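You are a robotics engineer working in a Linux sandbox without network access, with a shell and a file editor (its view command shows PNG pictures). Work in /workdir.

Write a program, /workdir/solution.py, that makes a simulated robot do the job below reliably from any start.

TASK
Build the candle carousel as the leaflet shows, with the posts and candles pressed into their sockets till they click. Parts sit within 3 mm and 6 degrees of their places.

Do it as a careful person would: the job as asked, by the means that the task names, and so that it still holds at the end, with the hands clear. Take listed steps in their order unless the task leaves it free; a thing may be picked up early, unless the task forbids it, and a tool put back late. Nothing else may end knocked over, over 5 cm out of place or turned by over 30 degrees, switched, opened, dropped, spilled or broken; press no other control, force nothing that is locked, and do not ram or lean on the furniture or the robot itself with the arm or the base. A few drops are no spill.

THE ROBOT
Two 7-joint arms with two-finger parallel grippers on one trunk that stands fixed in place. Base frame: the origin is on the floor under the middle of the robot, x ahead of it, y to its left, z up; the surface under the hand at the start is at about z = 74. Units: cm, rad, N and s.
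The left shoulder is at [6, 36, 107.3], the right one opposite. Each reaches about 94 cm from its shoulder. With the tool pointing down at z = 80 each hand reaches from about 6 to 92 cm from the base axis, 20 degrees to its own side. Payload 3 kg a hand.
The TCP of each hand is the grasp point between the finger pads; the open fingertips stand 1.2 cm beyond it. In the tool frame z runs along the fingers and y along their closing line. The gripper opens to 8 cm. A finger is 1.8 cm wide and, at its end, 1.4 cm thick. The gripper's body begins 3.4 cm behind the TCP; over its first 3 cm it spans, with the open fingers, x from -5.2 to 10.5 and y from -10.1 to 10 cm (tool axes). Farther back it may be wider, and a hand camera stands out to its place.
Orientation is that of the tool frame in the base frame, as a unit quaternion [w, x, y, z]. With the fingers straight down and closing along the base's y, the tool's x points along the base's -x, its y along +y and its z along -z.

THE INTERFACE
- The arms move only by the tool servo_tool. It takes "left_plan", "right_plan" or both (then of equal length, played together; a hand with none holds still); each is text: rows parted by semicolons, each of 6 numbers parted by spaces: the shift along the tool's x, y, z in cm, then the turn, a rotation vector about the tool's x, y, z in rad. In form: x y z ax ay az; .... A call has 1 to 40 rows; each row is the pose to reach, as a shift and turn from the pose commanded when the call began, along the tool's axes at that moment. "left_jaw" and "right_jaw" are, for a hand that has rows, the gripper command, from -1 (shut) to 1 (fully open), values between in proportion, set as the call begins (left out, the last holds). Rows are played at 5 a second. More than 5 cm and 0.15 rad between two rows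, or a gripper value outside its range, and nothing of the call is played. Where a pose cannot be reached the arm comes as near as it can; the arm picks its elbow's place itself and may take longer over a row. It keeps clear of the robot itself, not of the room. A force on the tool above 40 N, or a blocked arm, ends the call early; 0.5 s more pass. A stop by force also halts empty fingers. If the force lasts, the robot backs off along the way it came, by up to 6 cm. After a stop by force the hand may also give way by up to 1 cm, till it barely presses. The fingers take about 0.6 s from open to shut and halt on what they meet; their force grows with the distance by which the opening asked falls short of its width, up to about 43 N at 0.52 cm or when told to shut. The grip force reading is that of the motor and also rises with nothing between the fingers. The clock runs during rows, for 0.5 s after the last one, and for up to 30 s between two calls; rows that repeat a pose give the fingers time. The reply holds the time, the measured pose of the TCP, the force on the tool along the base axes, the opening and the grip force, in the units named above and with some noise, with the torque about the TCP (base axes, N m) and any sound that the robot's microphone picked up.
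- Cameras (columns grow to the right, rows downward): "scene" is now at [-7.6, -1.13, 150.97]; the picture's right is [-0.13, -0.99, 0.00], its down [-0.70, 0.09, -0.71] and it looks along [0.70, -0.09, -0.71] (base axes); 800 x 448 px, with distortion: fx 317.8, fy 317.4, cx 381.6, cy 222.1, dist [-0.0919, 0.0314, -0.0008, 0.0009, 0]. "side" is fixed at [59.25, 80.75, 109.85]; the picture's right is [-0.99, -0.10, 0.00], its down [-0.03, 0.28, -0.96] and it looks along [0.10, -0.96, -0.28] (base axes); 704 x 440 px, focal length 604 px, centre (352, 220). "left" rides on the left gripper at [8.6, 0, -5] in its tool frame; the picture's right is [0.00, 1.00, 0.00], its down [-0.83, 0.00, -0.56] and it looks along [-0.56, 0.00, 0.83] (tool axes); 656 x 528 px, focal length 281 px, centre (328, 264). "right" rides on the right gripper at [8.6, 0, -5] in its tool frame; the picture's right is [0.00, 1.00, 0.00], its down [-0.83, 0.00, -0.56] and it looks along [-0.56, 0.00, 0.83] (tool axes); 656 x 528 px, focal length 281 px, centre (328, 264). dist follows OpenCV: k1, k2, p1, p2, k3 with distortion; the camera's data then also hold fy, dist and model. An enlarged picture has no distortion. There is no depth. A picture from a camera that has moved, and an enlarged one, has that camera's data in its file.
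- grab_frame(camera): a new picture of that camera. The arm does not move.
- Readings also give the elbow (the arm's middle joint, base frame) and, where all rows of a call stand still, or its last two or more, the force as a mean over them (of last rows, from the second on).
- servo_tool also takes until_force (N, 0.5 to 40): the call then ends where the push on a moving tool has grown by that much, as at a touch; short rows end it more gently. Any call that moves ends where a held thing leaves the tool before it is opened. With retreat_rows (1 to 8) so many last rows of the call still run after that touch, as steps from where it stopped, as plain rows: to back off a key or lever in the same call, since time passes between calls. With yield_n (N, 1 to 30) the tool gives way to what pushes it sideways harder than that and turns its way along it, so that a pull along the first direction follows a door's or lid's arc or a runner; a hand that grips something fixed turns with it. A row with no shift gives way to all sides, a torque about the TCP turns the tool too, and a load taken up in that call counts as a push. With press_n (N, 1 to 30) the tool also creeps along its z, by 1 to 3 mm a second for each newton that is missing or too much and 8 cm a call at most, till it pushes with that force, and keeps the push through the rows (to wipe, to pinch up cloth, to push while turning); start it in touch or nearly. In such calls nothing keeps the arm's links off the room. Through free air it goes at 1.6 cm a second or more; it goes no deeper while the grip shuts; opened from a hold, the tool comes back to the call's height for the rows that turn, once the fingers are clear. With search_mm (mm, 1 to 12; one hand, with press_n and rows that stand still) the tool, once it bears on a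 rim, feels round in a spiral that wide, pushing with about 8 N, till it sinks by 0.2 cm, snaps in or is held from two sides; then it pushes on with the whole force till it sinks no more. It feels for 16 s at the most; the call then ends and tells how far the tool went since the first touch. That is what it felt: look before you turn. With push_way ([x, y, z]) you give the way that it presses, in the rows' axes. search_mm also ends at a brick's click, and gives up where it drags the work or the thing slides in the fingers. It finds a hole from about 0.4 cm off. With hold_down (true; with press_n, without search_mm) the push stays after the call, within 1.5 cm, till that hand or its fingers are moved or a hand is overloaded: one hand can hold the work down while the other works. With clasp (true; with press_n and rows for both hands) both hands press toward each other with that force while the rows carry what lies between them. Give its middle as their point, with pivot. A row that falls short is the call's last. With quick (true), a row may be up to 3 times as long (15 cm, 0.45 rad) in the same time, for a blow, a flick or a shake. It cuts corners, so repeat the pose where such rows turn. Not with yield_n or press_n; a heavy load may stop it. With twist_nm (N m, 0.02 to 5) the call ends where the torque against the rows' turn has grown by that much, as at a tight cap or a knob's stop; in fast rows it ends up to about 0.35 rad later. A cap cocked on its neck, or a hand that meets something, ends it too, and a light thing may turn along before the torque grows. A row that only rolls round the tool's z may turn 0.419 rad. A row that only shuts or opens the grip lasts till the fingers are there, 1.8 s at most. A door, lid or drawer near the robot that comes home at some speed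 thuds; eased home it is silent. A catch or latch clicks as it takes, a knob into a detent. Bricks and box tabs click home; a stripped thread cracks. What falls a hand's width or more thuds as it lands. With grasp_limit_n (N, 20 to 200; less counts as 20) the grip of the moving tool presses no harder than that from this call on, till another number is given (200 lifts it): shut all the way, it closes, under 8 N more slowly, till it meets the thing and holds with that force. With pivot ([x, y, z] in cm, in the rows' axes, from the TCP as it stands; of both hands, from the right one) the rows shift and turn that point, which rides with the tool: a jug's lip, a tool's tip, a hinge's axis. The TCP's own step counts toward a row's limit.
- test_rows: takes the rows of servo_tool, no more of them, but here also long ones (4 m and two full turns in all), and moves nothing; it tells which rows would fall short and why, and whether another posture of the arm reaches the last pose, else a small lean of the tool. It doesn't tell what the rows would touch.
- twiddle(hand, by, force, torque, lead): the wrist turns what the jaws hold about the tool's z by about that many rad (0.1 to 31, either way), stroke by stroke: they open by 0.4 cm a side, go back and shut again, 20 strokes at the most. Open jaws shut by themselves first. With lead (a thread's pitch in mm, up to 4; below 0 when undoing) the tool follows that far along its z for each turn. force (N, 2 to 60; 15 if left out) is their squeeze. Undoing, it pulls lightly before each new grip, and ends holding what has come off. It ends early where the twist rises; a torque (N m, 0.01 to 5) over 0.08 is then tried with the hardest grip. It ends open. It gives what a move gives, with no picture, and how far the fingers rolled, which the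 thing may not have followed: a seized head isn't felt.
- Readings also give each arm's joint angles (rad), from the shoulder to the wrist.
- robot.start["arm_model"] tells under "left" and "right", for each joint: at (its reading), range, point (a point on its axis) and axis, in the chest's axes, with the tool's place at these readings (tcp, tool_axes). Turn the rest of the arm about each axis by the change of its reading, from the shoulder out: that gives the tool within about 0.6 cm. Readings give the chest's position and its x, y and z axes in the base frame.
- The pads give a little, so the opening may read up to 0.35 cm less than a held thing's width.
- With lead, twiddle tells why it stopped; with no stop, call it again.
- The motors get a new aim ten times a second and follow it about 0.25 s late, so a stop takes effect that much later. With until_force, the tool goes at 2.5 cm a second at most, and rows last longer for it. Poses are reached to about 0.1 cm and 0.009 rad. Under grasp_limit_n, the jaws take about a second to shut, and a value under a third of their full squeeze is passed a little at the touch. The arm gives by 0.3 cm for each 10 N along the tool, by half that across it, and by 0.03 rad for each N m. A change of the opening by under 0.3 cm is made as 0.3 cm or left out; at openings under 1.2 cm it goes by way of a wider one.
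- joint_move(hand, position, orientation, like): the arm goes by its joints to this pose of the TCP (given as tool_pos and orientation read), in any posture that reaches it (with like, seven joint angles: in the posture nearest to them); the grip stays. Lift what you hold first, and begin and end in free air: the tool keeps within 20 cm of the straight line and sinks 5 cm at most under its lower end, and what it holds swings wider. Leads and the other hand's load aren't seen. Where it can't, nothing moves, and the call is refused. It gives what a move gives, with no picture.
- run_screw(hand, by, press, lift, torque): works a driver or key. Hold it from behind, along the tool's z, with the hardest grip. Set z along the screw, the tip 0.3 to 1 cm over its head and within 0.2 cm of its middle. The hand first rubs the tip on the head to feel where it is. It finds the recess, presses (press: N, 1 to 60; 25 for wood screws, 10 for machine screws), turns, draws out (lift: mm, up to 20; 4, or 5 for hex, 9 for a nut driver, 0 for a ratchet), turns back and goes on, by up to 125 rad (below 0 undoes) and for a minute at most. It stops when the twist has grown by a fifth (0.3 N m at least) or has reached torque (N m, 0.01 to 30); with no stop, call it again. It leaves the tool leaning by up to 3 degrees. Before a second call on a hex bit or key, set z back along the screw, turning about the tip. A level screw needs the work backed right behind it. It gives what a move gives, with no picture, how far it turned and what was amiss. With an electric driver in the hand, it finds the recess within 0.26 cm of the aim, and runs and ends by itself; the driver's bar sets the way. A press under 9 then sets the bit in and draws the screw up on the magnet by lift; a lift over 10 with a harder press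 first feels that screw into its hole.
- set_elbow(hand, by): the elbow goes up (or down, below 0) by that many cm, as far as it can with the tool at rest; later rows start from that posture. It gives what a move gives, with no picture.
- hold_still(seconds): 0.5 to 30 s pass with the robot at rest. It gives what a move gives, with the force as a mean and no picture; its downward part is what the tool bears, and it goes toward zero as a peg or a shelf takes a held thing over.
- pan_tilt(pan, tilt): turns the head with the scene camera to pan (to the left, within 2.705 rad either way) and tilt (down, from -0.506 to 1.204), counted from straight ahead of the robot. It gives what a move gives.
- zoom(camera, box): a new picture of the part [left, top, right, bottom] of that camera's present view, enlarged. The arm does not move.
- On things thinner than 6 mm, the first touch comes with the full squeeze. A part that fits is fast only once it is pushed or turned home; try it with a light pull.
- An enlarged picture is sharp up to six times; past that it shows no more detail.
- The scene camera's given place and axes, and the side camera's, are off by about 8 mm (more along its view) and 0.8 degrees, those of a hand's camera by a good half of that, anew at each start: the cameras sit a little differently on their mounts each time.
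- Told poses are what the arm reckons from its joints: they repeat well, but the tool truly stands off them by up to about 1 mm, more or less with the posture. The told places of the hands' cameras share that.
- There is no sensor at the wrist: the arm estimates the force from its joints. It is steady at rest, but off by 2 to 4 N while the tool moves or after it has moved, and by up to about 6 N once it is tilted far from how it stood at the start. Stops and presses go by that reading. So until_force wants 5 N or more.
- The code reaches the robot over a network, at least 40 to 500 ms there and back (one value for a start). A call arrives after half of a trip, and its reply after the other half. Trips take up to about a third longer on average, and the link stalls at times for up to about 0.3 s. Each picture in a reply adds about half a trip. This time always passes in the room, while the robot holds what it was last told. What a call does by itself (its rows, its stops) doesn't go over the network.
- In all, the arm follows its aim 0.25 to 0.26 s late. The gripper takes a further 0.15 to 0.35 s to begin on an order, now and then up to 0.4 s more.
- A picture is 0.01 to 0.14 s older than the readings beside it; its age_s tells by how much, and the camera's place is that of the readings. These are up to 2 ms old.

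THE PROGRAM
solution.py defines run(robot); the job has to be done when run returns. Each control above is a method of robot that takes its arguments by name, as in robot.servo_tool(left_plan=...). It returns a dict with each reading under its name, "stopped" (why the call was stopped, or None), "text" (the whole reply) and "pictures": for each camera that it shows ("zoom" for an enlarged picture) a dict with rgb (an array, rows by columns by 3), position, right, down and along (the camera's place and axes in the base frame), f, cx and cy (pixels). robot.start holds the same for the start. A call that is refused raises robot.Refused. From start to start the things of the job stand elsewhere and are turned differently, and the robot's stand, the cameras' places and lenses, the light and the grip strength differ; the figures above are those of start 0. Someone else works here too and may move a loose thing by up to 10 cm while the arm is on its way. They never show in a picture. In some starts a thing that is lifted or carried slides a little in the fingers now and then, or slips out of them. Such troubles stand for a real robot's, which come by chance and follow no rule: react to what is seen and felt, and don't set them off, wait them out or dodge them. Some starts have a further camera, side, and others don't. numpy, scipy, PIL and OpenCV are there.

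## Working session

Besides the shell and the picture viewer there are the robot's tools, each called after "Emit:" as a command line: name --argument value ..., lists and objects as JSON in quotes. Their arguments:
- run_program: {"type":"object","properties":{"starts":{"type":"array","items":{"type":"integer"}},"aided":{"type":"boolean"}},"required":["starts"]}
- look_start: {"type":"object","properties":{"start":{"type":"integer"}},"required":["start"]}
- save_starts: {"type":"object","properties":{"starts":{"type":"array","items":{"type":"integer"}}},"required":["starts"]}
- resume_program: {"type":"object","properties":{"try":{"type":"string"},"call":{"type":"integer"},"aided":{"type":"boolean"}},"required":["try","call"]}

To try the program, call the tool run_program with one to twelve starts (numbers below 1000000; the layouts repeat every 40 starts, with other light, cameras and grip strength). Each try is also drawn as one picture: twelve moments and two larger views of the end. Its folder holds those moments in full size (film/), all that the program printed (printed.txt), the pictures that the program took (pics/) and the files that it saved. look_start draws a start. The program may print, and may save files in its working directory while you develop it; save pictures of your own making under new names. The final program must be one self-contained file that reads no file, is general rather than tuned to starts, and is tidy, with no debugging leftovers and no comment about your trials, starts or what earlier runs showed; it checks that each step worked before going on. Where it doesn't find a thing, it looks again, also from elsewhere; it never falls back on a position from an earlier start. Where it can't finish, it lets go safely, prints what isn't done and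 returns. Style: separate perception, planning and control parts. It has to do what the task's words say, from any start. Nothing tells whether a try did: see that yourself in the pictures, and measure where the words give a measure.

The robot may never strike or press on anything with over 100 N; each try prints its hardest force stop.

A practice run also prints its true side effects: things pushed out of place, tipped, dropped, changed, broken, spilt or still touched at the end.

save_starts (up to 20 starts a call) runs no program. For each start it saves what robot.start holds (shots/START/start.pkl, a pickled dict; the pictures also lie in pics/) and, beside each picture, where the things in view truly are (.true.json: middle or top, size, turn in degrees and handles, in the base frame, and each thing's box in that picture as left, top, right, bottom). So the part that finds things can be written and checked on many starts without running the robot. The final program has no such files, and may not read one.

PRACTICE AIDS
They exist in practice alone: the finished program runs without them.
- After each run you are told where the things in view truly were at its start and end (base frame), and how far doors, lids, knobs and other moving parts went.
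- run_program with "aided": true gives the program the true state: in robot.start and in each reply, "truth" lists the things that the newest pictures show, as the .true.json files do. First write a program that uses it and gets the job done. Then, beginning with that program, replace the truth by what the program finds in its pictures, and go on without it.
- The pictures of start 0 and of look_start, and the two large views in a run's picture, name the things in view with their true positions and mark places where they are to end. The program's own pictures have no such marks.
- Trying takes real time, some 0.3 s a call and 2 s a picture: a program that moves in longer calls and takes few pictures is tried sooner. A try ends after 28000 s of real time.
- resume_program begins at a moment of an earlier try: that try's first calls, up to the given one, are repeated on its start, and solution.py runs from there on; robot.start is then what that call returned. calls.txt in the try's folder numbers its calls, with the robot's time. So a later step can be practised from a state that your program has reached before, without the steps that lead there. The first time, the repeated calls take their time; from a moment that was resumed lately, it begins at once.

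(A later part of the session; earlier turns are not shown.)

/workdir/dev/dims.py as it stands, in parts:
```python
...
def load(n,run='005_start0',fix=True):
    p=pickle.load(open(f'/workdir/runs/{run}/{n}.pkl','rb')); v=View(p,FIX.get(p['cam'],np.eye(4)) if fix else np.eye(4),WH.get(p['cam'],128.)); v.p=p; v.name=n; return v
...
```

Emit:
run_program --starts '[0,1,2,3,4,5]' --aided true

```text
start 0: the program ran to its end; ended at 77 s after 30 calls; force stops 0; side effects: none; picture: runs/006_start0/film.png
truly, at the start (base frame, cm): carousel base middle [76.7, -5.1, 75.8], turned -97.0 degrees; carousel turntable middle [64.8, 21.4, 75.5], turned -77.0 degrees; wooden fir tree middle [76.9, 24.6, 77.1], turned 103.0 degrees; wooden fir tree middle [78.5, 19.4, 77.1], turned 95.0 degrees; carousel crossbar middle [58.4, -1.9, 74.6], turned -90.0 degrees; fan spindle middle [89.1, 12.4, 84.3], turned -90.0 degrees; fan vane middle [64.0, -38.1, 77.7], turned -90.0 degrees; fan vane middle [68.4, -28.8, 77.7], turned 90.0 degrees; fan vane middle [72.8, -38.1, 77.7], turned -90.0 degrees; fan vane middle [77.2, -28.8, 77.7], turned 90.0 degrees; fan vane middle [81.6, -38.1, 77.7], turned -90.0 degrees; fan vane middle [86.0, -28.8, 77.7], turned 90.0 degrees; carousel post middle [89.0, 24.7, 82.4], turned 90.0 degrees; carousel post middle [89.0, 19.3, 82.4], turned 90.0 degrees; small taper candle middle [70.2, 32.0, 78.3], turned 90.0 degrees; small taper candle middle [75.7, 32.0, 78.3], turned 90.0 degrees
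truly, at the end (base frame, cm): carousel base middle [76.7, -5.1, 75.8], turned -97.0 degrees; carousel turntable middle [64.8, 21.4, 75.5], turned -77.0 degrees; wooden fir tree middle [76.9, 24.6, 77.1], turned 103.0 degrees; wooden fir tree middle [78.5, 19.4, 77.1], turned 95.0 degrees; carousel crossbar middle [58.4, -1.9, 74.6], turned -90.0 degrees; fan spindle middle [89.1, 12.4, 84.3], turned -90.0 degrees; fan vane middle [64.0, -38.1, 77.7], turned -90.0 degrees; fan vane middle [68.4, -28.8, 77.7], turned 90.0 degrees; fan vane middle [72.8, -38.1, 77.7], turned -90.0 degrees; fan vane middle [77.2, -28.8, 77.7], turned 90.0 degrees; fan vane middle [81.6, -38.1, 77.7], turned -90.0 degrees; fan vane middle [86.0, -28.8, 77.7], turned 90.0 degrees; carousel post middle [89.0, 24.7, 82.4], turned 90.0 degrees; carousel post middle [89.0, 19.3, 82.4], turned 90.0 degrees; small taper candle middle [70.2, 32.0, 78.3], turned 90.0 degrees; small taper candle middle [75.7, 32.0, 78.3], turned 90.0 degrees
left True [-0.04 -0.15 -0.08  2.27 -0.01  1.02 -0.11] [-0.03 -0.03 -0.01] [ 0.16 -0.   -0.15  0.   -0.02 -0.    0.02]
right True [-0.05 -0.15 -0.07  2.27 -0.01  1.02 -0.12] [-0.02  0.02  0.03] [ 0.16 -0.   -0.15  0.   -0.02 -0.    0.02]
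left True [ 0.15  0.16  0.12  1.84 -0.02  1.14  0.28] [-0.03 -0.01  0.05] [-0.19  0.    0.2  -0.   -0.04  0.    0.02]
left True [ 0.35  0.35  0.15  1.91 -0.33  0.54  0.56] [ 0.03 -0.06 -0.03] [-0.02  0.    0.02 -0.   -0.02  0.    0.01]
left True [ 0.03  0.46  0.44  1.62 -0.21  1.11 -1.05] [0.01 0.04 0.02] [-0.24  0.03  0.29  0.   -0.14  0.01  0.08]
left True [-0.19  0.23  0.72  1.97 -0.18  1.   -2.52] [0.01 0.07 0.01] [-0.26  0.04  0.27 -0.   -0.08  0.01  0.06]
left True [ 0.21  0.33  0.13  1.76 -0.04  1.06  1.56] [-0.06 -0.02  0.09] [ 0.51 -0.09 -0.58  0.01  0.26 -0.03 -0.16]
left True [ 0.09  0.51  0.39  1.48 -0.14  1.57  0.15] [ 0.04 -0.01 -0.09] [-0.2   0.03  0.26 -0.   -0.11  0.01  0.07]
left True [-0.26 -0.14  0.13  2.26  0.03  1.02 -0.14] [0.09 0.06 0.07] [ 0.26  0.01 -0.25 -0.   -0.04  0.    0.03]
right True [ 0.14  0.16  0.14  1.85 -0.02  1.14  0.29] [-0.02  0.   -0.06] [-0.19  0.    0.2   0.   -0.03 -0.    0.02]
right True [ 0.34  0.35  0.16  1.91 -0.33  0.54  0.56] [-0.04  0.02  0.07] [-0.02 -0.    0.02  0.   -0.01  0.    0.  ]
right True [ 0.02  0.46  0.45  1.61 -0.22  1.12 -1.05] [ 0.07 -0.07 -0.03] [-0.24  0.04  0.28 -0.01 -0.14  0.02  0.08]
right True [-0.19  0.23  0.73  1.98 -0.19  1.   -2.51] [-0.04  0.07  0.04] [-0.25  0.03  0.28 -0.   -0.09  0.01  0.07]
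right True [ 0.2   0.33  0.13  1.76 -0.05  1.06  1.57] [0.06 0.03 0.05] [ 0.51 -0.08 -0.59  0.    0.26 -0.02 -0.16]
right True [ 0.09  0.51  0.39  1.48 -0.14  1.57  0.15] [-0.01 -0.01  0.01] [-0.2   0.02  0.25 -0.   -0.1   0.01  0.07]
right True [-0.26 -0.15  0.13  2.27  0.02  1.03 -0.14] [-0.1  -0.01  0.02] [ 0.26  0.01 -0.25 -0.   -0.05  0.    0.04]

start 1: the program ran to its end; ended at 67 s after 30 calls; force stops 0; side effects: none; picture: runs/006_start1/film.png
truly, at the start (base frame, cm): carousel base middle [76.5, -7.5, 75.8], turned -83.0 degrees; carousel turntable middle [65.7, 16.7, 75.5], turned -54.0 degrees; wooden fir tree middle [80.3, 24.6, 77.1], turned 118.0 degrees; wooden fir tree middle [77.3, 14.0, 77.1], turned 58.0 degrees; carousel crossbar middle [60.0, -10.7, 74.6], turned -98.0 degrees; fan spindle middle [89.1, 12.4, 84.3], turned -90.0 degrees; fan vane middle [64.0, -38.1, 77.7], turned -90.0 degrees; fan vane middle [68.4, -28.9, 77.7], turned 90.0 degrees; fan vane middle [72.8, -38.1, 77.7], turned -90.0 degrees; fan vane middle [77.2, -28.9, 77.7], turned 90.0 degrees; fan vane middle [81.6, -38.1, 77.7], turned -90.0 degrees; fan vane middle [86.0, -28.9, 77.7], turned 90.0 degrees; carousel post middle [89.0, 24.7, 82.4], turned 90.0 degrees; carousel post middle [89.0, 19.3, 82.4], turned 90.0 degrees; small taper candle middle [70.2, 32.0, 78.3], turned 90.0 degrees; small taper candle middle [75.7, 32.0, 78.3], turned 90.0 degrees
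truly, at the end (base frame, cm): carousel base middle [76.5, -7.5, 75.8], turned -83.0 degrees; carousel turntable middle [65.7, 16.7, 75.5], turned -54.0 degrees; wooden fir tree middle [80.3, 24.6, 77.1], turned 118.0 degrees; wooden fir tree middle [77.3, 14.0, 77.1], turned 58.0 degrees; carousel crossbar middle [60.0, -10.7, 74.6], turned -98.0 degrees; fan spindle middle [89.1, 12.4, 84.3], turned -90.0 degrees; fan vane middle [64.0, -38.1, 77.7], turned -90.0 degrees; fan vane middle [68.4, -28.9, 77.7], turned 90.0 degrees; fan vane middle [72.8, -38.1, 77.7], turned -90.0 degrees; fan vane middle [77.2, -28.9, 77.7], turned 90.0 degrees; fan vane middle [81.6, -38.1, 77.7], turned -90.0 degrees; fan vane middle [86.0, -28.9, 77.7], turned 90.0 degrees; carousel post middle [89.0, 24.7, 82.4], turned 90.0 degrees; carousel post middle [89.0, 19.3, 82.4], turned 90.0 degrees; small taper candle middle [70.2, 32.0, 78.3], turned 90.0 degrees; small taper candle middle [75.7, 32.0, 78.3], turned 90.0 degrees
left True [-0.45 -0.15  0.32  2.26  0.05  1.02 -0.17] [ 0.06 -0.03  0.04] [-0.34 -0.    0.33 -0.    0.06  0.   -0.05]
right True [ 0.05 -0.15 -0.17  2.26 -0.03  1.02 -0.1 ] [0.04 0.01 0.05] [ 0.27  0.   -0.26 -0.   -0.04  0.    0.03]
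left True [-0.21  0.18  0.51  1.84 -0.09  1.15  0.34] [ 0.1   0.03 -0.04] [-0.17  0.02  0.19 -0.01 -0.04  0.01  0.03]
left True [ 0.02  0.39  0.51  1.9  -0.55  0.59  0.7 ] [-0.07  0.    0.05] [ 0.   -0.   -0.    0.    0.   -0.01 -0.  ]
left True [-0.27  0.58  0.84  1.6  -0.46  1.17 -0.91] [0.1  0.03 0.  ] [-0.24  0.1   0.32 -0.01 -0.21  0.05  0.11]
left True [-0.66  0.52  1.29  1.95 -0.56  1.11 -2.27] [-0.05  0.03  0.02] [-0.36  0.26  0.45 -0.02 -0.33  0.1   0.22]
left True [-0.11  0.36  0.48  1.76 -0.19  1.07  1.66] [-0.05 -0.06  0.02] [ 0.57 -0.37 -0.78  0.04  0.55 -0.19 -0.32]
left True [-0.14  0.58  0.71  1.48 -0.29  1.6   0.26] [0.02 0.02 0.02] [-0.17  0.06  0.23 -0.   -0.11  0.02  0.08]
left True [-0.66 -0.17  0.52  2.26  0.1   1.03 -0.2 ] [0.14 0.04 0.07] [ 0.2   0.03 -0.19 -0.   -0.05 -0.    0.03]
right True [ 0.23  0.16  0.04  1.85 -0.01  1.14  0.27] [-0.01 -0.04 -0.04] [-0.19 -0.    0.2  -0.   -0.03  0.    0.02]
right True [ 0.42  0.34  0.08  1.92 -0.28  0.53  0.53] [-0.09  0.08  0.05] [-0.03 -0.    0.04  0.   -0.02 -0.01  0.01]
right True [ 0.09  0.45  0.36  1.62 -0.18  1.11 -1.07] [ 0.04 -0.04 -0.03] [-0.23  0.02  0.28 -0.   -0.14  0.01  0.08]
right True [-0.1   0.22  0.63  1.97 -0.15  1.   -2.55] [ 0.01 -0.06  0.05] [-0.24  0.03  0.26 -0.   -0.07  0.01  0.05]
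right True [ 0.26  0.33  0.07  1.76 -0.03  1.06  1.55] [ 0.    0.02 -0.02] [ 0.48 -0.06 -0.55  0.    0.22 -0.02 -0.15]
right True [ 0.17  0.49  0.28  1.48 -0.09  1.56  0.13] [ 0.06  0.04 -0.02] [-0.17  0.02  0.21 -0.   -0.08  0.    0.06]
right True [-0.16 -0.15  0.04  2.27  0.    1.02 -0.13] [ 0.   -0.03  0.02] [ 0.25  0.01 -0.24 -0.   -0.05  0.    0.03]

start 2: the program ran to its end; ended at 66 s after 30 calls; force stops 0; side effects: none; picture: runs/006_start2/film.png
truly, at the start (base frame, cm): carousel base middle [79.0, -8.7, 75.8], turned -86.0 degrees; carousel turntable middle [65.8, 20.2, 75.5], turned -62.0 degrees; wooden fir tree middle [77.3, 23.9, 77.1], turned 92.0 degrees; wooden fir tree middle [81.0, 16.8, 77.1], turned 95.0 degrees; carousel crossbar middle [59.7, -16.9, 74.6], turned -83.0 degrees; fan spindle middle [89.1, 12.4, 84.3], turned -90.0 degrees; fan vane middle [64.0, -38.1, 77.7], turned -90.0 degrees; fan vane middle [68.4, -28.8, 77.7], turned 90.0 degrees; fan vane middle [72.8, -38.1, 77.7], turned -90.0 degrees; fan vane middle [77.2, -28.8, 77.7], turned 90.0 degrees; fan vane middle [81.6, -38.1, 77.7], turned -90.0 degrees; fan vane middle [86.0, -28.8, 77.7], turned 90.0 degrees; carousel post middle [89.0, 24.7, 82.4], turned 90.0 degrees; carousel post middle [89.0, 19.3, 82.4], turned 90.0 degrees; small taper candle middle [70.2, 32.0, 78.3], turned 90.0 degrees; small taper candle middle [75.7, 32.0, 78.3], turned 90.0 degrees
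truly, at the end (base frame, cm): carousel base middle [79.0, -8.7, 75.8], turned -86.0 degrees; carousel turntable middle [65.8, 20.2, 75.5], turned -62.0 degrees; wooden fir tree middle [77.3, 23.9, 77.1], turned 92.0 degrees; wooden fir tree middle [81.0, 16.8, 77.1], turned 95.0 degrees; carousel crossbar middle [59.7, -16.9, 74.6], turned -83.0 degrees; fan spindle middle [89.1, 12.4, 84.3], turned -90.0 degrees; fan vane middle [64.0, -38.1, 77.7], turned -90.0 degrees; fan vane middle [68.4, -28.8, 77.7], turned 90.0 degrees; fan vane middle [72.8, -38.1, 77.7], turned -90.0 degrees; fan vane middle [77.2, -28.8, 77.7], turned 90.0 degrees; fan vane middle [81.6, -38.1, 77.7], turned -90.0 degrees; fan vane middle [86.0, -28.8, 77.7], turned 90.0 degrees; carousel post middle [89.0, 24.7, 82.4], turned 90.0 degrees; carousel post middle [89.0, 19.3, 82.4], turned 90.0 degrees; small taper candle middle [70.2, 32.0, 78.3], turned 90.0 degrees; small taper candle middle [75.7, 32.0, 78.3], turned 90.0 degrees
left True [-0.04 -0.15 -0.08  2.27 -0.01  1.02 -0.11] [-0.06  0.    0.  ] [ 0.16 -0.   -0.15  0.   -0.02 -0.    0.02]
right True [-0.04 -0.15 -0.09  2.27 -0.01  1.02 -0.12] [ 0.02 -0.13 -0.02] [ 0.2   0.   -0.19 -0.   -0.03 -0.    0.02]
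left True [ 0.15  0.16  0.13  1.84 -0.02  1.14  0.29] [ 0.02 -0.04  0.01] [-0.19  0.    0.2  -0.   -0.04  0.    0.03]
left True [ 0.35  0.35  0.15  1.91 -0.32  0.54  0.55] [-0.08 -0.03  0.02] [-0.02 -0.    0.03  0.   -0.01  0.    0.  ]
left True [ 0.03  0.46  0.44  1.62 -0.22  1.11 -1.04] [ 0.06  0.1  -0.01] [-0.23  0.03  0.28 -0.   -0.14  0.01  0.09]
left True [-0.18  0.23  0.72  1.97 -0.18  1.   -2.52] [ 0.   -0.05  0.02] [-0.26  0.04  0.27 -0.   -0.08  0.01  0.05]
left True [ 0.21  0.33  0.12  1.76 -0.04  1.05  1.56] [-0.08  0.   -0.05] [ 0.5  -0.09 -0.58  0.01  0.26 -0.03 -0.16]
left True [ 0.1   0.51  0.38  1.48 -0.14  1.57  0.15] [ 0.08 -0.03 -0.07] [-0.2   0.03  0.26 -0.   -0.11  0.    0.07]
left True [-0.26 -0.15  0.13  2.27  0.02  1.03 -0.13] [-0.18  0.03  0.11] [ 0.26  0.01 -0.25  0.   -0.04  0.    0.04]
right True [ 0.16  0.16  0.12  1.85 -0.02  1.14  0.28] [ 0.01 -0.06 -0.03] [-0.19  0.    0.2   0.   -0.03 -0.    0.02]
right True [ 0.36  0.35  0.14  1.91 -0.32  0.54  0.56] [ 0.09  0.   -0.02] [-0.02  0.    0.02 -0.   -0.02  0.    0.01]
right True [ 0.04  0.46  0.44  1.61 -0.21  1.12 -1.05] [-0.01 -0.02  0.04] [-0.24  0.03  0.29 -0.01 -0.14  0.02  0.08]
right True [-0.18  0.23  0.71  1.98 -0.18  1.   -2.52] [-0.02  0.06  0.05] [-0.25  0.03  0.27 -0.   -0.08  0.    0.06]
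right True [ 0.21  0.33  0.12  1.76 -0.04  1.05  1.56] [0.01 0.03 0.05] [ 0.51 -0.08 -0.58  0.    0.25 -0.03 -0.16]
right True [ 0.1   0.5   0.38  1.48 -0.14  1.57  0.15] [ 0.01  0.04 -0.01] [-0.2   0.02  0.26 -0.   -0.11  0.01  0.07]
right True [-0.25 -0.15  0.12  2.27  0.02  1.03 -0.13] [-0.07 -0.03  0.03] [ 0.26  0.01 -0.25 -0.   -0.05  0.    0.04]

start 3: the program ran to its end; ended at 76 s after 30 calls; force stops 0; side effects: none; picture: runs/006_start3/film.png
truly, at the start (base frame, cm): carousel base middle [75.5, -8.4, 75.8], turned -90.0 degrees; carousel turntable middle [64.4, 12.7, 75.5], turned -65.0 degrees; wooden fir tree middle [68.8, 23.3, 77.1], turned 100.0 degrees; wooden fir tree middle [76.1, 7.7, 77.1], turned 68.0 degrees; carousel crossbar middle [58.2, -10.4, 74.6], turned -97.0 degrees; fan spindle middle [89.1, 12.4, 84.3], turned -90.0 degrees; fan vane middle [64.0, -38.1, 77.7], turned -90.0 degrees; fan vane middle [68.4, -28.8, 77.7], turned 90.0 degrees; fan vane middle [72.8, -38.1, 77.7], turned -90.0 degrees; fan vane middle [77.2, -28.8, 77.7], turned 90.0 degrees; fan vane middle [81.6, -38.1, 77.7], turned -90.0 degrees; fan vane middle [86.0, -28.8, 77.7], turned 90.0 degrees; carousel post middle [89.0, 24.7, 82.4], turned 90.0 degrees; carousel post middle [89.0, 19.3, 82.4], turned 90.0 degrees; small taper candle middle [70.2, 32.0, 78.3], turned 90.0 degrees; small taper candle middle [75.7, 32.0, 78.3], turned 90.0 degrees
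truly, at the end (base frame, cm): carousel base middle [75.5, -8.4, 75.8], turned -90.0 degrees; carousel turntable middle [64.4, 12.7, 75.5], turned -65.0 degrees; wooden fir tree middle [68.8, 23.3, 77.1], turned 100.0 degrees; wooden fir tree middle [76.1, 7.7, 77.1], turned 68.0 degrees; carousel crossbar middle [58.2, -10.4, 74.6], turned -97.0 degrees; fan spindle middle [89.1, 12.4, 84.3], turned -90.0 degrees; fan vane middle [64.0, -38.1, 77.7], turned -90.0 degrees; fan vane middle [68.4, -28.8, 77.7], turned 90.0 degrees; fan vane middle [72.8, -38.1, 77.7], turned -90.0 degrees; fan vane middle [77.2, -28.8, 77.7], turned 90.0 degrees; fan vane middle [81.6, -38.1, 77.7], turned -90.0 degrees; fan vane middle [86.0, -28.8, 77.7], turned 90.0 degrees; carousel post middle [89.0, 24.7, 82.4], turned 90.0 degrees; carousel post middle [89.0, 19.3, 82.4], turned 90.0 degrees; small taper candle middle [70.2, 32.0, 78.3], turned 90.0 degrees; small taper candle middle [75.7, 32.0, 78.3], turned 90.0 degrees
left True [ 0.04 -0.15 -0.16  2.26 -0.03  1.02 -0.1 ] [ 0.05 -0.02 -0.01] [ 0.26 -0.   -0.25 -0.   -0.04  0.    0.03]
right True [-0.02 -0.15 -0.1   2.27 -0.02  1.02 -0.11] [-0.02 -0.03  0.01] [ 0.1  -0.   -0.1   0.   -0.02 -0.    0.01]
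left True [ 0.23  0.16  0.04  1.84 -0.01  1.14  0.28] [0.06 0.03 0.  ] [-0.19  0.    0.2  -0.01 -0.04  0.01  0.03]
left True [ 0.42  0.35  0.08  1.91 -0.29  0.53  0.54] [ 0.06 -0.05  0.03] [-0.03 -0.    0.03  0.   -0.03 -0.    0.02]
left True [ 0.08  0.44  0.37  1.62 -0.17  1.11 -1.07] [-0.04  0.06  0.04] [-0.24  0.02  0.29  0.   -0.13  0.01  0.08]
left True [-0.11  0.22  0.64  1.98 -0.15  0.99 -2.54] [ 0.   -0.06 -0.01] [-0.24  0.03  0.26  0.   -0.07  0.    0.05]
left True [ 0.26  0.33  0.07  1.76 -0.03  1.05  1.56] [ 0.05 -0.07  0.06] [ 0.49 -0.06 -0.55  0.    0.22 -0.02 -0.14]
left True [ 0.17  0.49  0.29  1.49 -0.09  1.56  0.13] [ 0.03 -0.01  0.03] [-0.17  0.01  0.21  0.   -0.08 -0.    0.06]
left True [-0.16 -0.14  0.04  2.26  0.01  1.02 -0.13] [ 0.04  0.09 -0.04] [ 0.25  0.01 -0.25 -0.   -0.04  0.    0.03]
right True [ 0.18  0.15  0.1   1.85 -0.02  1.14  0.28] [-0.1  -0.01 -0.02] [-0.19 -0.    0.2   0.   -0.03  0.    0.02]
right True [ 0.37  0.35  0.13  1.9  -0.3   0.55  0.54] [0.05 0.04 0.07] [-0.03  0.    0.03 -0.01 -0.01  0.01 -0.  ]
right True [ 0.04  0.45  0.42  1.62 -0.2   1.1  -1.06] [-0.07 -0.03 -0.06] [-0.24  0.02  0.28  0.   -0.13  0.    0.08]
right True [-0.16  0.22  0.69  1.98 -0.17  0.99 -2.53] [0.04 0.04 0.02] [-0.25  0.03  0.27 -0.   -0.08  0.    0.05]
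right True [ 0.22  0.33  0.1   1.76 -0.04  1.05  1.56] [ 0.03 -0.03  0.  ] [ 0.5  -0.08 -0.57  0.    0.25 -0.03 -0.16]
right True [ 0.12  0.51  0.36  1.48 -0.13  1.57  0.15] [ 0.01  0.06 -0.04] [-0.2   0.02  0.25 -0.   -0.11  0.01  0.07]
right True [-0.23 -0.15  0.11  2.26  0.02  1.03 -0.13] [-0.09  0.01  0.02] [ 0.26  0.01 -0.25 -0.   -0.04  0.01  0.04]

start 4: the program ran to its end; ended at 65 s after 30 calls; force stops 0; side effects: none; picture: runs/006_start4/film.png
truly, at the start (base frame, cm): carousel base middle [77.7, -7.7, 75.8], turned -73.0 degrees; carousel turntable middle [65.9, 18.4, 75.5], turned -54.0 degrees; wooden fir tree middle [79.8, 23.5, 77.1], turned 70.0 degrees; wooden fir tree middle [80.8, 16.8, 77.1], turned 61.0 degrees; carousel crossbar middle [59.9, -9.0, 74.6], turned -90.0 degrees; fan spindle middle [89.1, 12.4, 84.3], turned -90.0 degrees; fan vane middle [64.0, -38.1, 77.7], turned -90.0 degrees; fan vane middle [68.4, -28.8, 77.7], turned 90.0 degrees; fan vane middle [72.8, -38.1, 77.7], turned -90.0 degrees; fan vane middle [77.2, -28.8, 77.7], turned 90.0 degrees; fan vane middle [81.6, -38.1, 77.7], turned -90.0 degrees; fan vane middle [86.0, -28.8, 77.7], turned 90.0 degrees; carousel post middle [89.0, 24.7, 82.4], turned 90.0 degrees; carousel post middle [89.0, 19.3, 82.4], turned 90.0 degrees; small taper candle middle [70.2, 32.0, 78.3], turned 90.0 degrees; small taper candle middle [75.7, 32.0, 78.3], turned 90.0 degrees
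truly, at the end (base frame, cm): carousel base middle [77.7, -7.7, 75.8], turned -73.0 degrees; carousel turntable middle [65.9, 18.4, 75.5], turned -54.0 degrees; wooden fir tree middle [79.8, 23.5, 77.1], turned 70.0 degrees; wooden fir tree middle [80.8, 16.8, 77.1], turned 61.0 degrees; carousel crossbar middle [59.9, -9.0, 74.6], turned -90.0 degrees; fan spindle middle [89.1, 12.4, 84.3], turned -90.0 degrees; fan vane middle [64.0, -38.1, 77.7], turned -90.0 degrees; fan vane middle [68.4, -28.8, 77.7], turned 90.0 degrees; fan vane middle [72.8, -38.1, 77.7], turned -90.0 degrees; fan vane middle [77.2, -28.8, 77.7], turned 90.0 degrees; fan vane middle [81.6, -38.1, 77.7], turned -90.0 degrees; fan vane middle [86.0, -28.8, 77.7], turned 90.0 degrees; carousel post middle [89.0, 24.7, 82.4], turned 90.0 degrees; carousel post middle [89.0, 19.3, 82.4], turned 90.0 degrees; small taper candle middle [70.2, 32.0, 78.3], turned 90.0 degrees; small taper candle middle [75.7, 32.0, 78.3], turned 90.0 degrees
left True [-0.42 -0.15  0.29  2.27  0.05  1.02 -0.16] [ 0.01 -0.04 -0.04] [-0.29 -0.01  0.28 -0.    0.05  0.   -0.04]
right True [-0.04 -0.15 -0.08  2.27 -0.01  1.02 -0.11] [-0.02 -0.03  0.04] [ 0.17 -0.   -0.17 -0.   -0.03 -0.    0.02]
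left True [-0.18  0.17  0.48  1.85 -0.09  1.14  0.33] [-0.07 -0.03 -0.02] [-0.18  0.01  0.19  0.   -0.04  0.    0.03]
left True [ 0.04  0.39  0.48  1.89 -0.53  0.59  0.69] [ 0.01 -0.02  0.04] [-0.   -0.    0.   -0.   -0.01  0.    0.  ]
left True [-0.27  0.57  0.82  1.6  -0.44  1.16 -0.92] [ 0.07  0.04 -0.01] [-0.26  0.1   0.33 -0.01 -0.21  0.04  0.12]
left True [-0.64  0.49  1.26  1.95 -0.52  1.09 -2.3 ] [ 0.   -0.01  0.07] [-0.36  0.23  0.43 -0.02 -0.3   0.09  0.19]
left True [-0.08  0.36  0.44  1.76 -0.18  1.06  1.65] [ 0.02 -0.05  0.01] [ 0.59 -0.36 -0.79  0.04  0.53 -0.18 -0.32]
left True [-0.15  0.59  0.72  1.48 -0.3   1.6   0.26] [0.02 0.   0.03] [-0.19  0.07  0.27 -0.01 -0.13  0.03  0.09]
left True [-0.63 -0.16  0.49  2.27  0.09  1.02 -0.19] [ 0.04  0.1  -0.07] [ 0.23  0.03 -0.23 -0.   -0.06 -0.01  0.04]
right True [ 0.16  0.16  0.12  1.85 -0.02  1.14  0.28] [ 0.05 -0.02 -0.04] [-0.19  0.    0.2  -0.   -0.03  0.    0.02]
right True [ 0.36  0.35  0.14  1.9  -0.32  0.55  0.55] [ 0.1  -0.03  0.  ] [-0.02  0.01  0.03 -0.01 -0.01  0.01  0.01]
right True [ 0.03  0.45  0.44  1.62 -0.2   1.11 -1.05] [-0.02  0.02  0.  ] [-0.24  0.03  0.29 -0.   -0.13  0.01  0.09]
right True [-0.18  0.23  0.71  1.98 -0.18  1.   -2.52] [ 0.   -0.07 -0.04] [-0.25  0.04  0.27 -0.   -0.09  0.01  0.06]
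right True [ 0.21  0.33  0.12  1.76 -0.04  1.05  1.56] [ 0.03 -0.09  0.04] [ 0.5  -0.08 -0.58  0.    0.25 -0.03 -0.16]
right True [ 0.1   0.5   0.38  1.49 -0.14  1.56  0.14] [ 0.02  0.02 -0.01] [-0.2   0.02  0.25  0.   -0.11  0.    0.07]
right True [-0.25 -0.15  0.12  2.27  0.02  1.03 -0.14] [-0.07  0.04  0.06] [ 0.26  0.01 -0.25 -0.   -0.05  0.01  0.04]

start 5: the program ran to its end; ended at 70 s after 30 calls; force stops 0; side effects: none; picture: runs/006_start5/film.png
truly, at the start (base frame, cm): carousel base middle [76.4, -4.1, 75.8], turned -94.0 degrees; carousel turntable middle [67.6, 16.9, 75.5], turned -97.0 degrees; wooden fir tree middle [82.3, 23.9, 77.1], turned 106.0 degrees; wooden fir tree middle [79.4, 14.8, 77.1], turned 81.0 degrees; carousel crossbar middle [58.8, -0.1, 74.6], turned -92.0 degrees; fan spindle middle [89.1, 12.4, 84.3], turned -90.0 degrees; fan vane middle [64.0, -38.1, 77.7], turned -90.0 degrees; fan vane middle [68.4, -28.8, 77.7], turned 90.0 degrees; fan vane middle [72.8, -38.1, 77.7], turned -90.0 degrees; fan vane middle [77.2, -28.8, 77.7], turned 90.0 degrees; fan vane middle [81.6, -38.1, 77.7], turned -90.0 degrees; fan vane middle [86.0, -28.8, 77.7], turned 90.0 degrees; carousel post middle [89.0, 24.7, 82.4], turned 90.0 degrees; carousel post middle [89.0, 19.3, 82.4], turned 90.0 degrees; small taper candle middle [70.2, 32.0, 78.3], turned 90.0 degrees; small taper candle middle [75.7, 32.0, 78.3], turned 90.0 degrees
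truly, at the end (base frame, cm): carousel base middle [76.4, -4.1, 75.8], turned -94.0 degrees; carousel turntable middle [67.6, 16.9, 75.5], turned -97.0 degrees; wooden fir tree middle [82.3, 23.9, 77.1], turned 106.0 degrees; wooden fir tree middle [79.4, 14.8, 77.1], turned 81.0 degrees; carousel crossbar middle [58.8, -0.1, 74.6], turned -92.0 degrees; fan spindle middle [89.1, 12.4, 84.3], turned -90.0 degrees; fan vane middle [64.0, -38.1, 77.7], turned -90.0 degrees; fan vane middle [68.4, -28.8, 77.7], turned 90.0 degrees; fan vane middle [72.8, -38.1, 77.7], turned -90.0 degrees; fan vane middle [77.2, -28.8, 77.7], turned 90.0 degrees; fan vane middle [81.6, -38.1, 77.7], turned -90.0 degrees; fan vane middle [86.0, -28.8, 77.7], turned 90.0 degrees; carousel post middle [89.0, 24.7, 82.4], turned 90.0 degrees; carousel post middle [89.0, 19.3, 82.4], turned 90.0 degrees; small taper candle middle [70.2, 32.0, 78.3], turned 90.0 degrees; small taper candle middle [75.7, 32.0, 78.3], turned 90.0 degrees
left True [-0.05 -0.15 -0.07  2.27 -0.01  1.02 -0.11] [-0.04 -0.04  0.02] [ 0.14 -0.   -0.14  0.   -0.02 -0.    0.02]
right True [ 0.05 -0.15 -0.17  2.27 -0.03  1.02 -0.1 ] [-0.08  0.    0.03] [ 0.25 -0.   -0.24  0.   -0.04  0.    0.03]
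left True [ 0.14  0.16  0.13  1.85 -0.02  1.14  0.29] [-0.02 -0.02 -0.01] [-0.19  0.    0.2   0.   -0.03  0.    0.02]
left True [ 0.35  0.35  0.16  1.9  -0.32  0.55  0.56] [ 0.08 -0.03 -0.02] [-0.02  0.    0.02 -0.   -0.01  0.01  0.01]
left True [ 0.02  0.46  0.45  1.62 -0.22  1.12 -1.05] [0.01 0.02 0.1 ] [-0.24  0.03  0.29 -0.   -0.14  0.01  0.08]
left True [-0.19  0.23  0.73  1.97 -0.18  1.   -2.52] [-0.01 -0.04  0.  ] [-0.26  0.04  0.27 -0.   -0.08  0.01  0.06]
left True [ 0.2   0.33  0.13  1.76 -0.05  1.06  1.57] [-0.04 -0.02  0.01] [ 0.51 -0.09 -0.58  0.01  0.26 -0.03 -0.16]
left True [ 0.09  0.51  0.39  1.48 -0.14  1.57  0.16] [ 0.03 -0.01 -0.03] [-0.2   0.03  0.25 -0.   -0.1   0.    0.08]
left True [-0.26 -0.15  0.13  2.27  0.02  1.02 -0.14] [0.05 0.07 0.07] [ 0.26  0.01 -0.25 -0.   -0.05 -0.    0.03]
right True [ 0.24  0.16  0.03  1.84 -0.01  1.14  0.27] [ 0.04 -0.01 -0.05] [-0.19  0.    0.2  -0.   -0.04  0.    0.02]
right True [ 0.42  0.35  0.07  1.9  -0.27  0.55  0.53] [ 0.02 -0.01  0.11] [-0.04  0.    0.04 -0.01 -0.02  0.01  0.01]
right True [ 0.09  0.44  0.36  1.63 -0.17  1.1  -1.07] [ 0.    0.05 -0.09] [-0.24  0.02  0.28  0.01 -0.13 -0.    0.08]
right True [-0.1   0.22  0.62  1.97 -0.15  1.   -2.55] [0.01 0.   0.09] [-0.24  0.03  0.26 -0.01 -0.07  0.01  0.05]
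right True [ 0.26  0.33  0.07  1.77 -0.02  1.05  1.55] [-0.01 -0.02 -0.04] [ 0.48 -0.06 -0.55  0.01  0.23 -0.02 -0.15]
right True [ 0.17  0.5   0.28  1.48 -0.09  1.57  0.12] [0.03 0.02 0.01] [-0.17  0.02  0.21 -0.01 -0.08  0.01  0.06]
right True [-0.15 -0.15  0.03  2.26 -0.    1.02 -0.13] [0.08 0.   0.17] [ 0.26  0.01 -0.25 -0.01 -0.05  0.    0.03]
```

```bash
cd /workdir; python3 - <<'E'
import pickle,numpy as np,cv2
d=pickle.load(open('runs/006_start3/survey.pkl','rb'))
ims=[cv2.resize(p['rgb'][...,::-1],None,fx=.72,fy=.72,interpolation=cv2.INTER_AREA) for p in d]
cv2.imwrite('view/a.png',np.vstack([np.hstack(ims[i:i+4]) for i in range(0,12,4)]))
E
```

```text
(no output)
```

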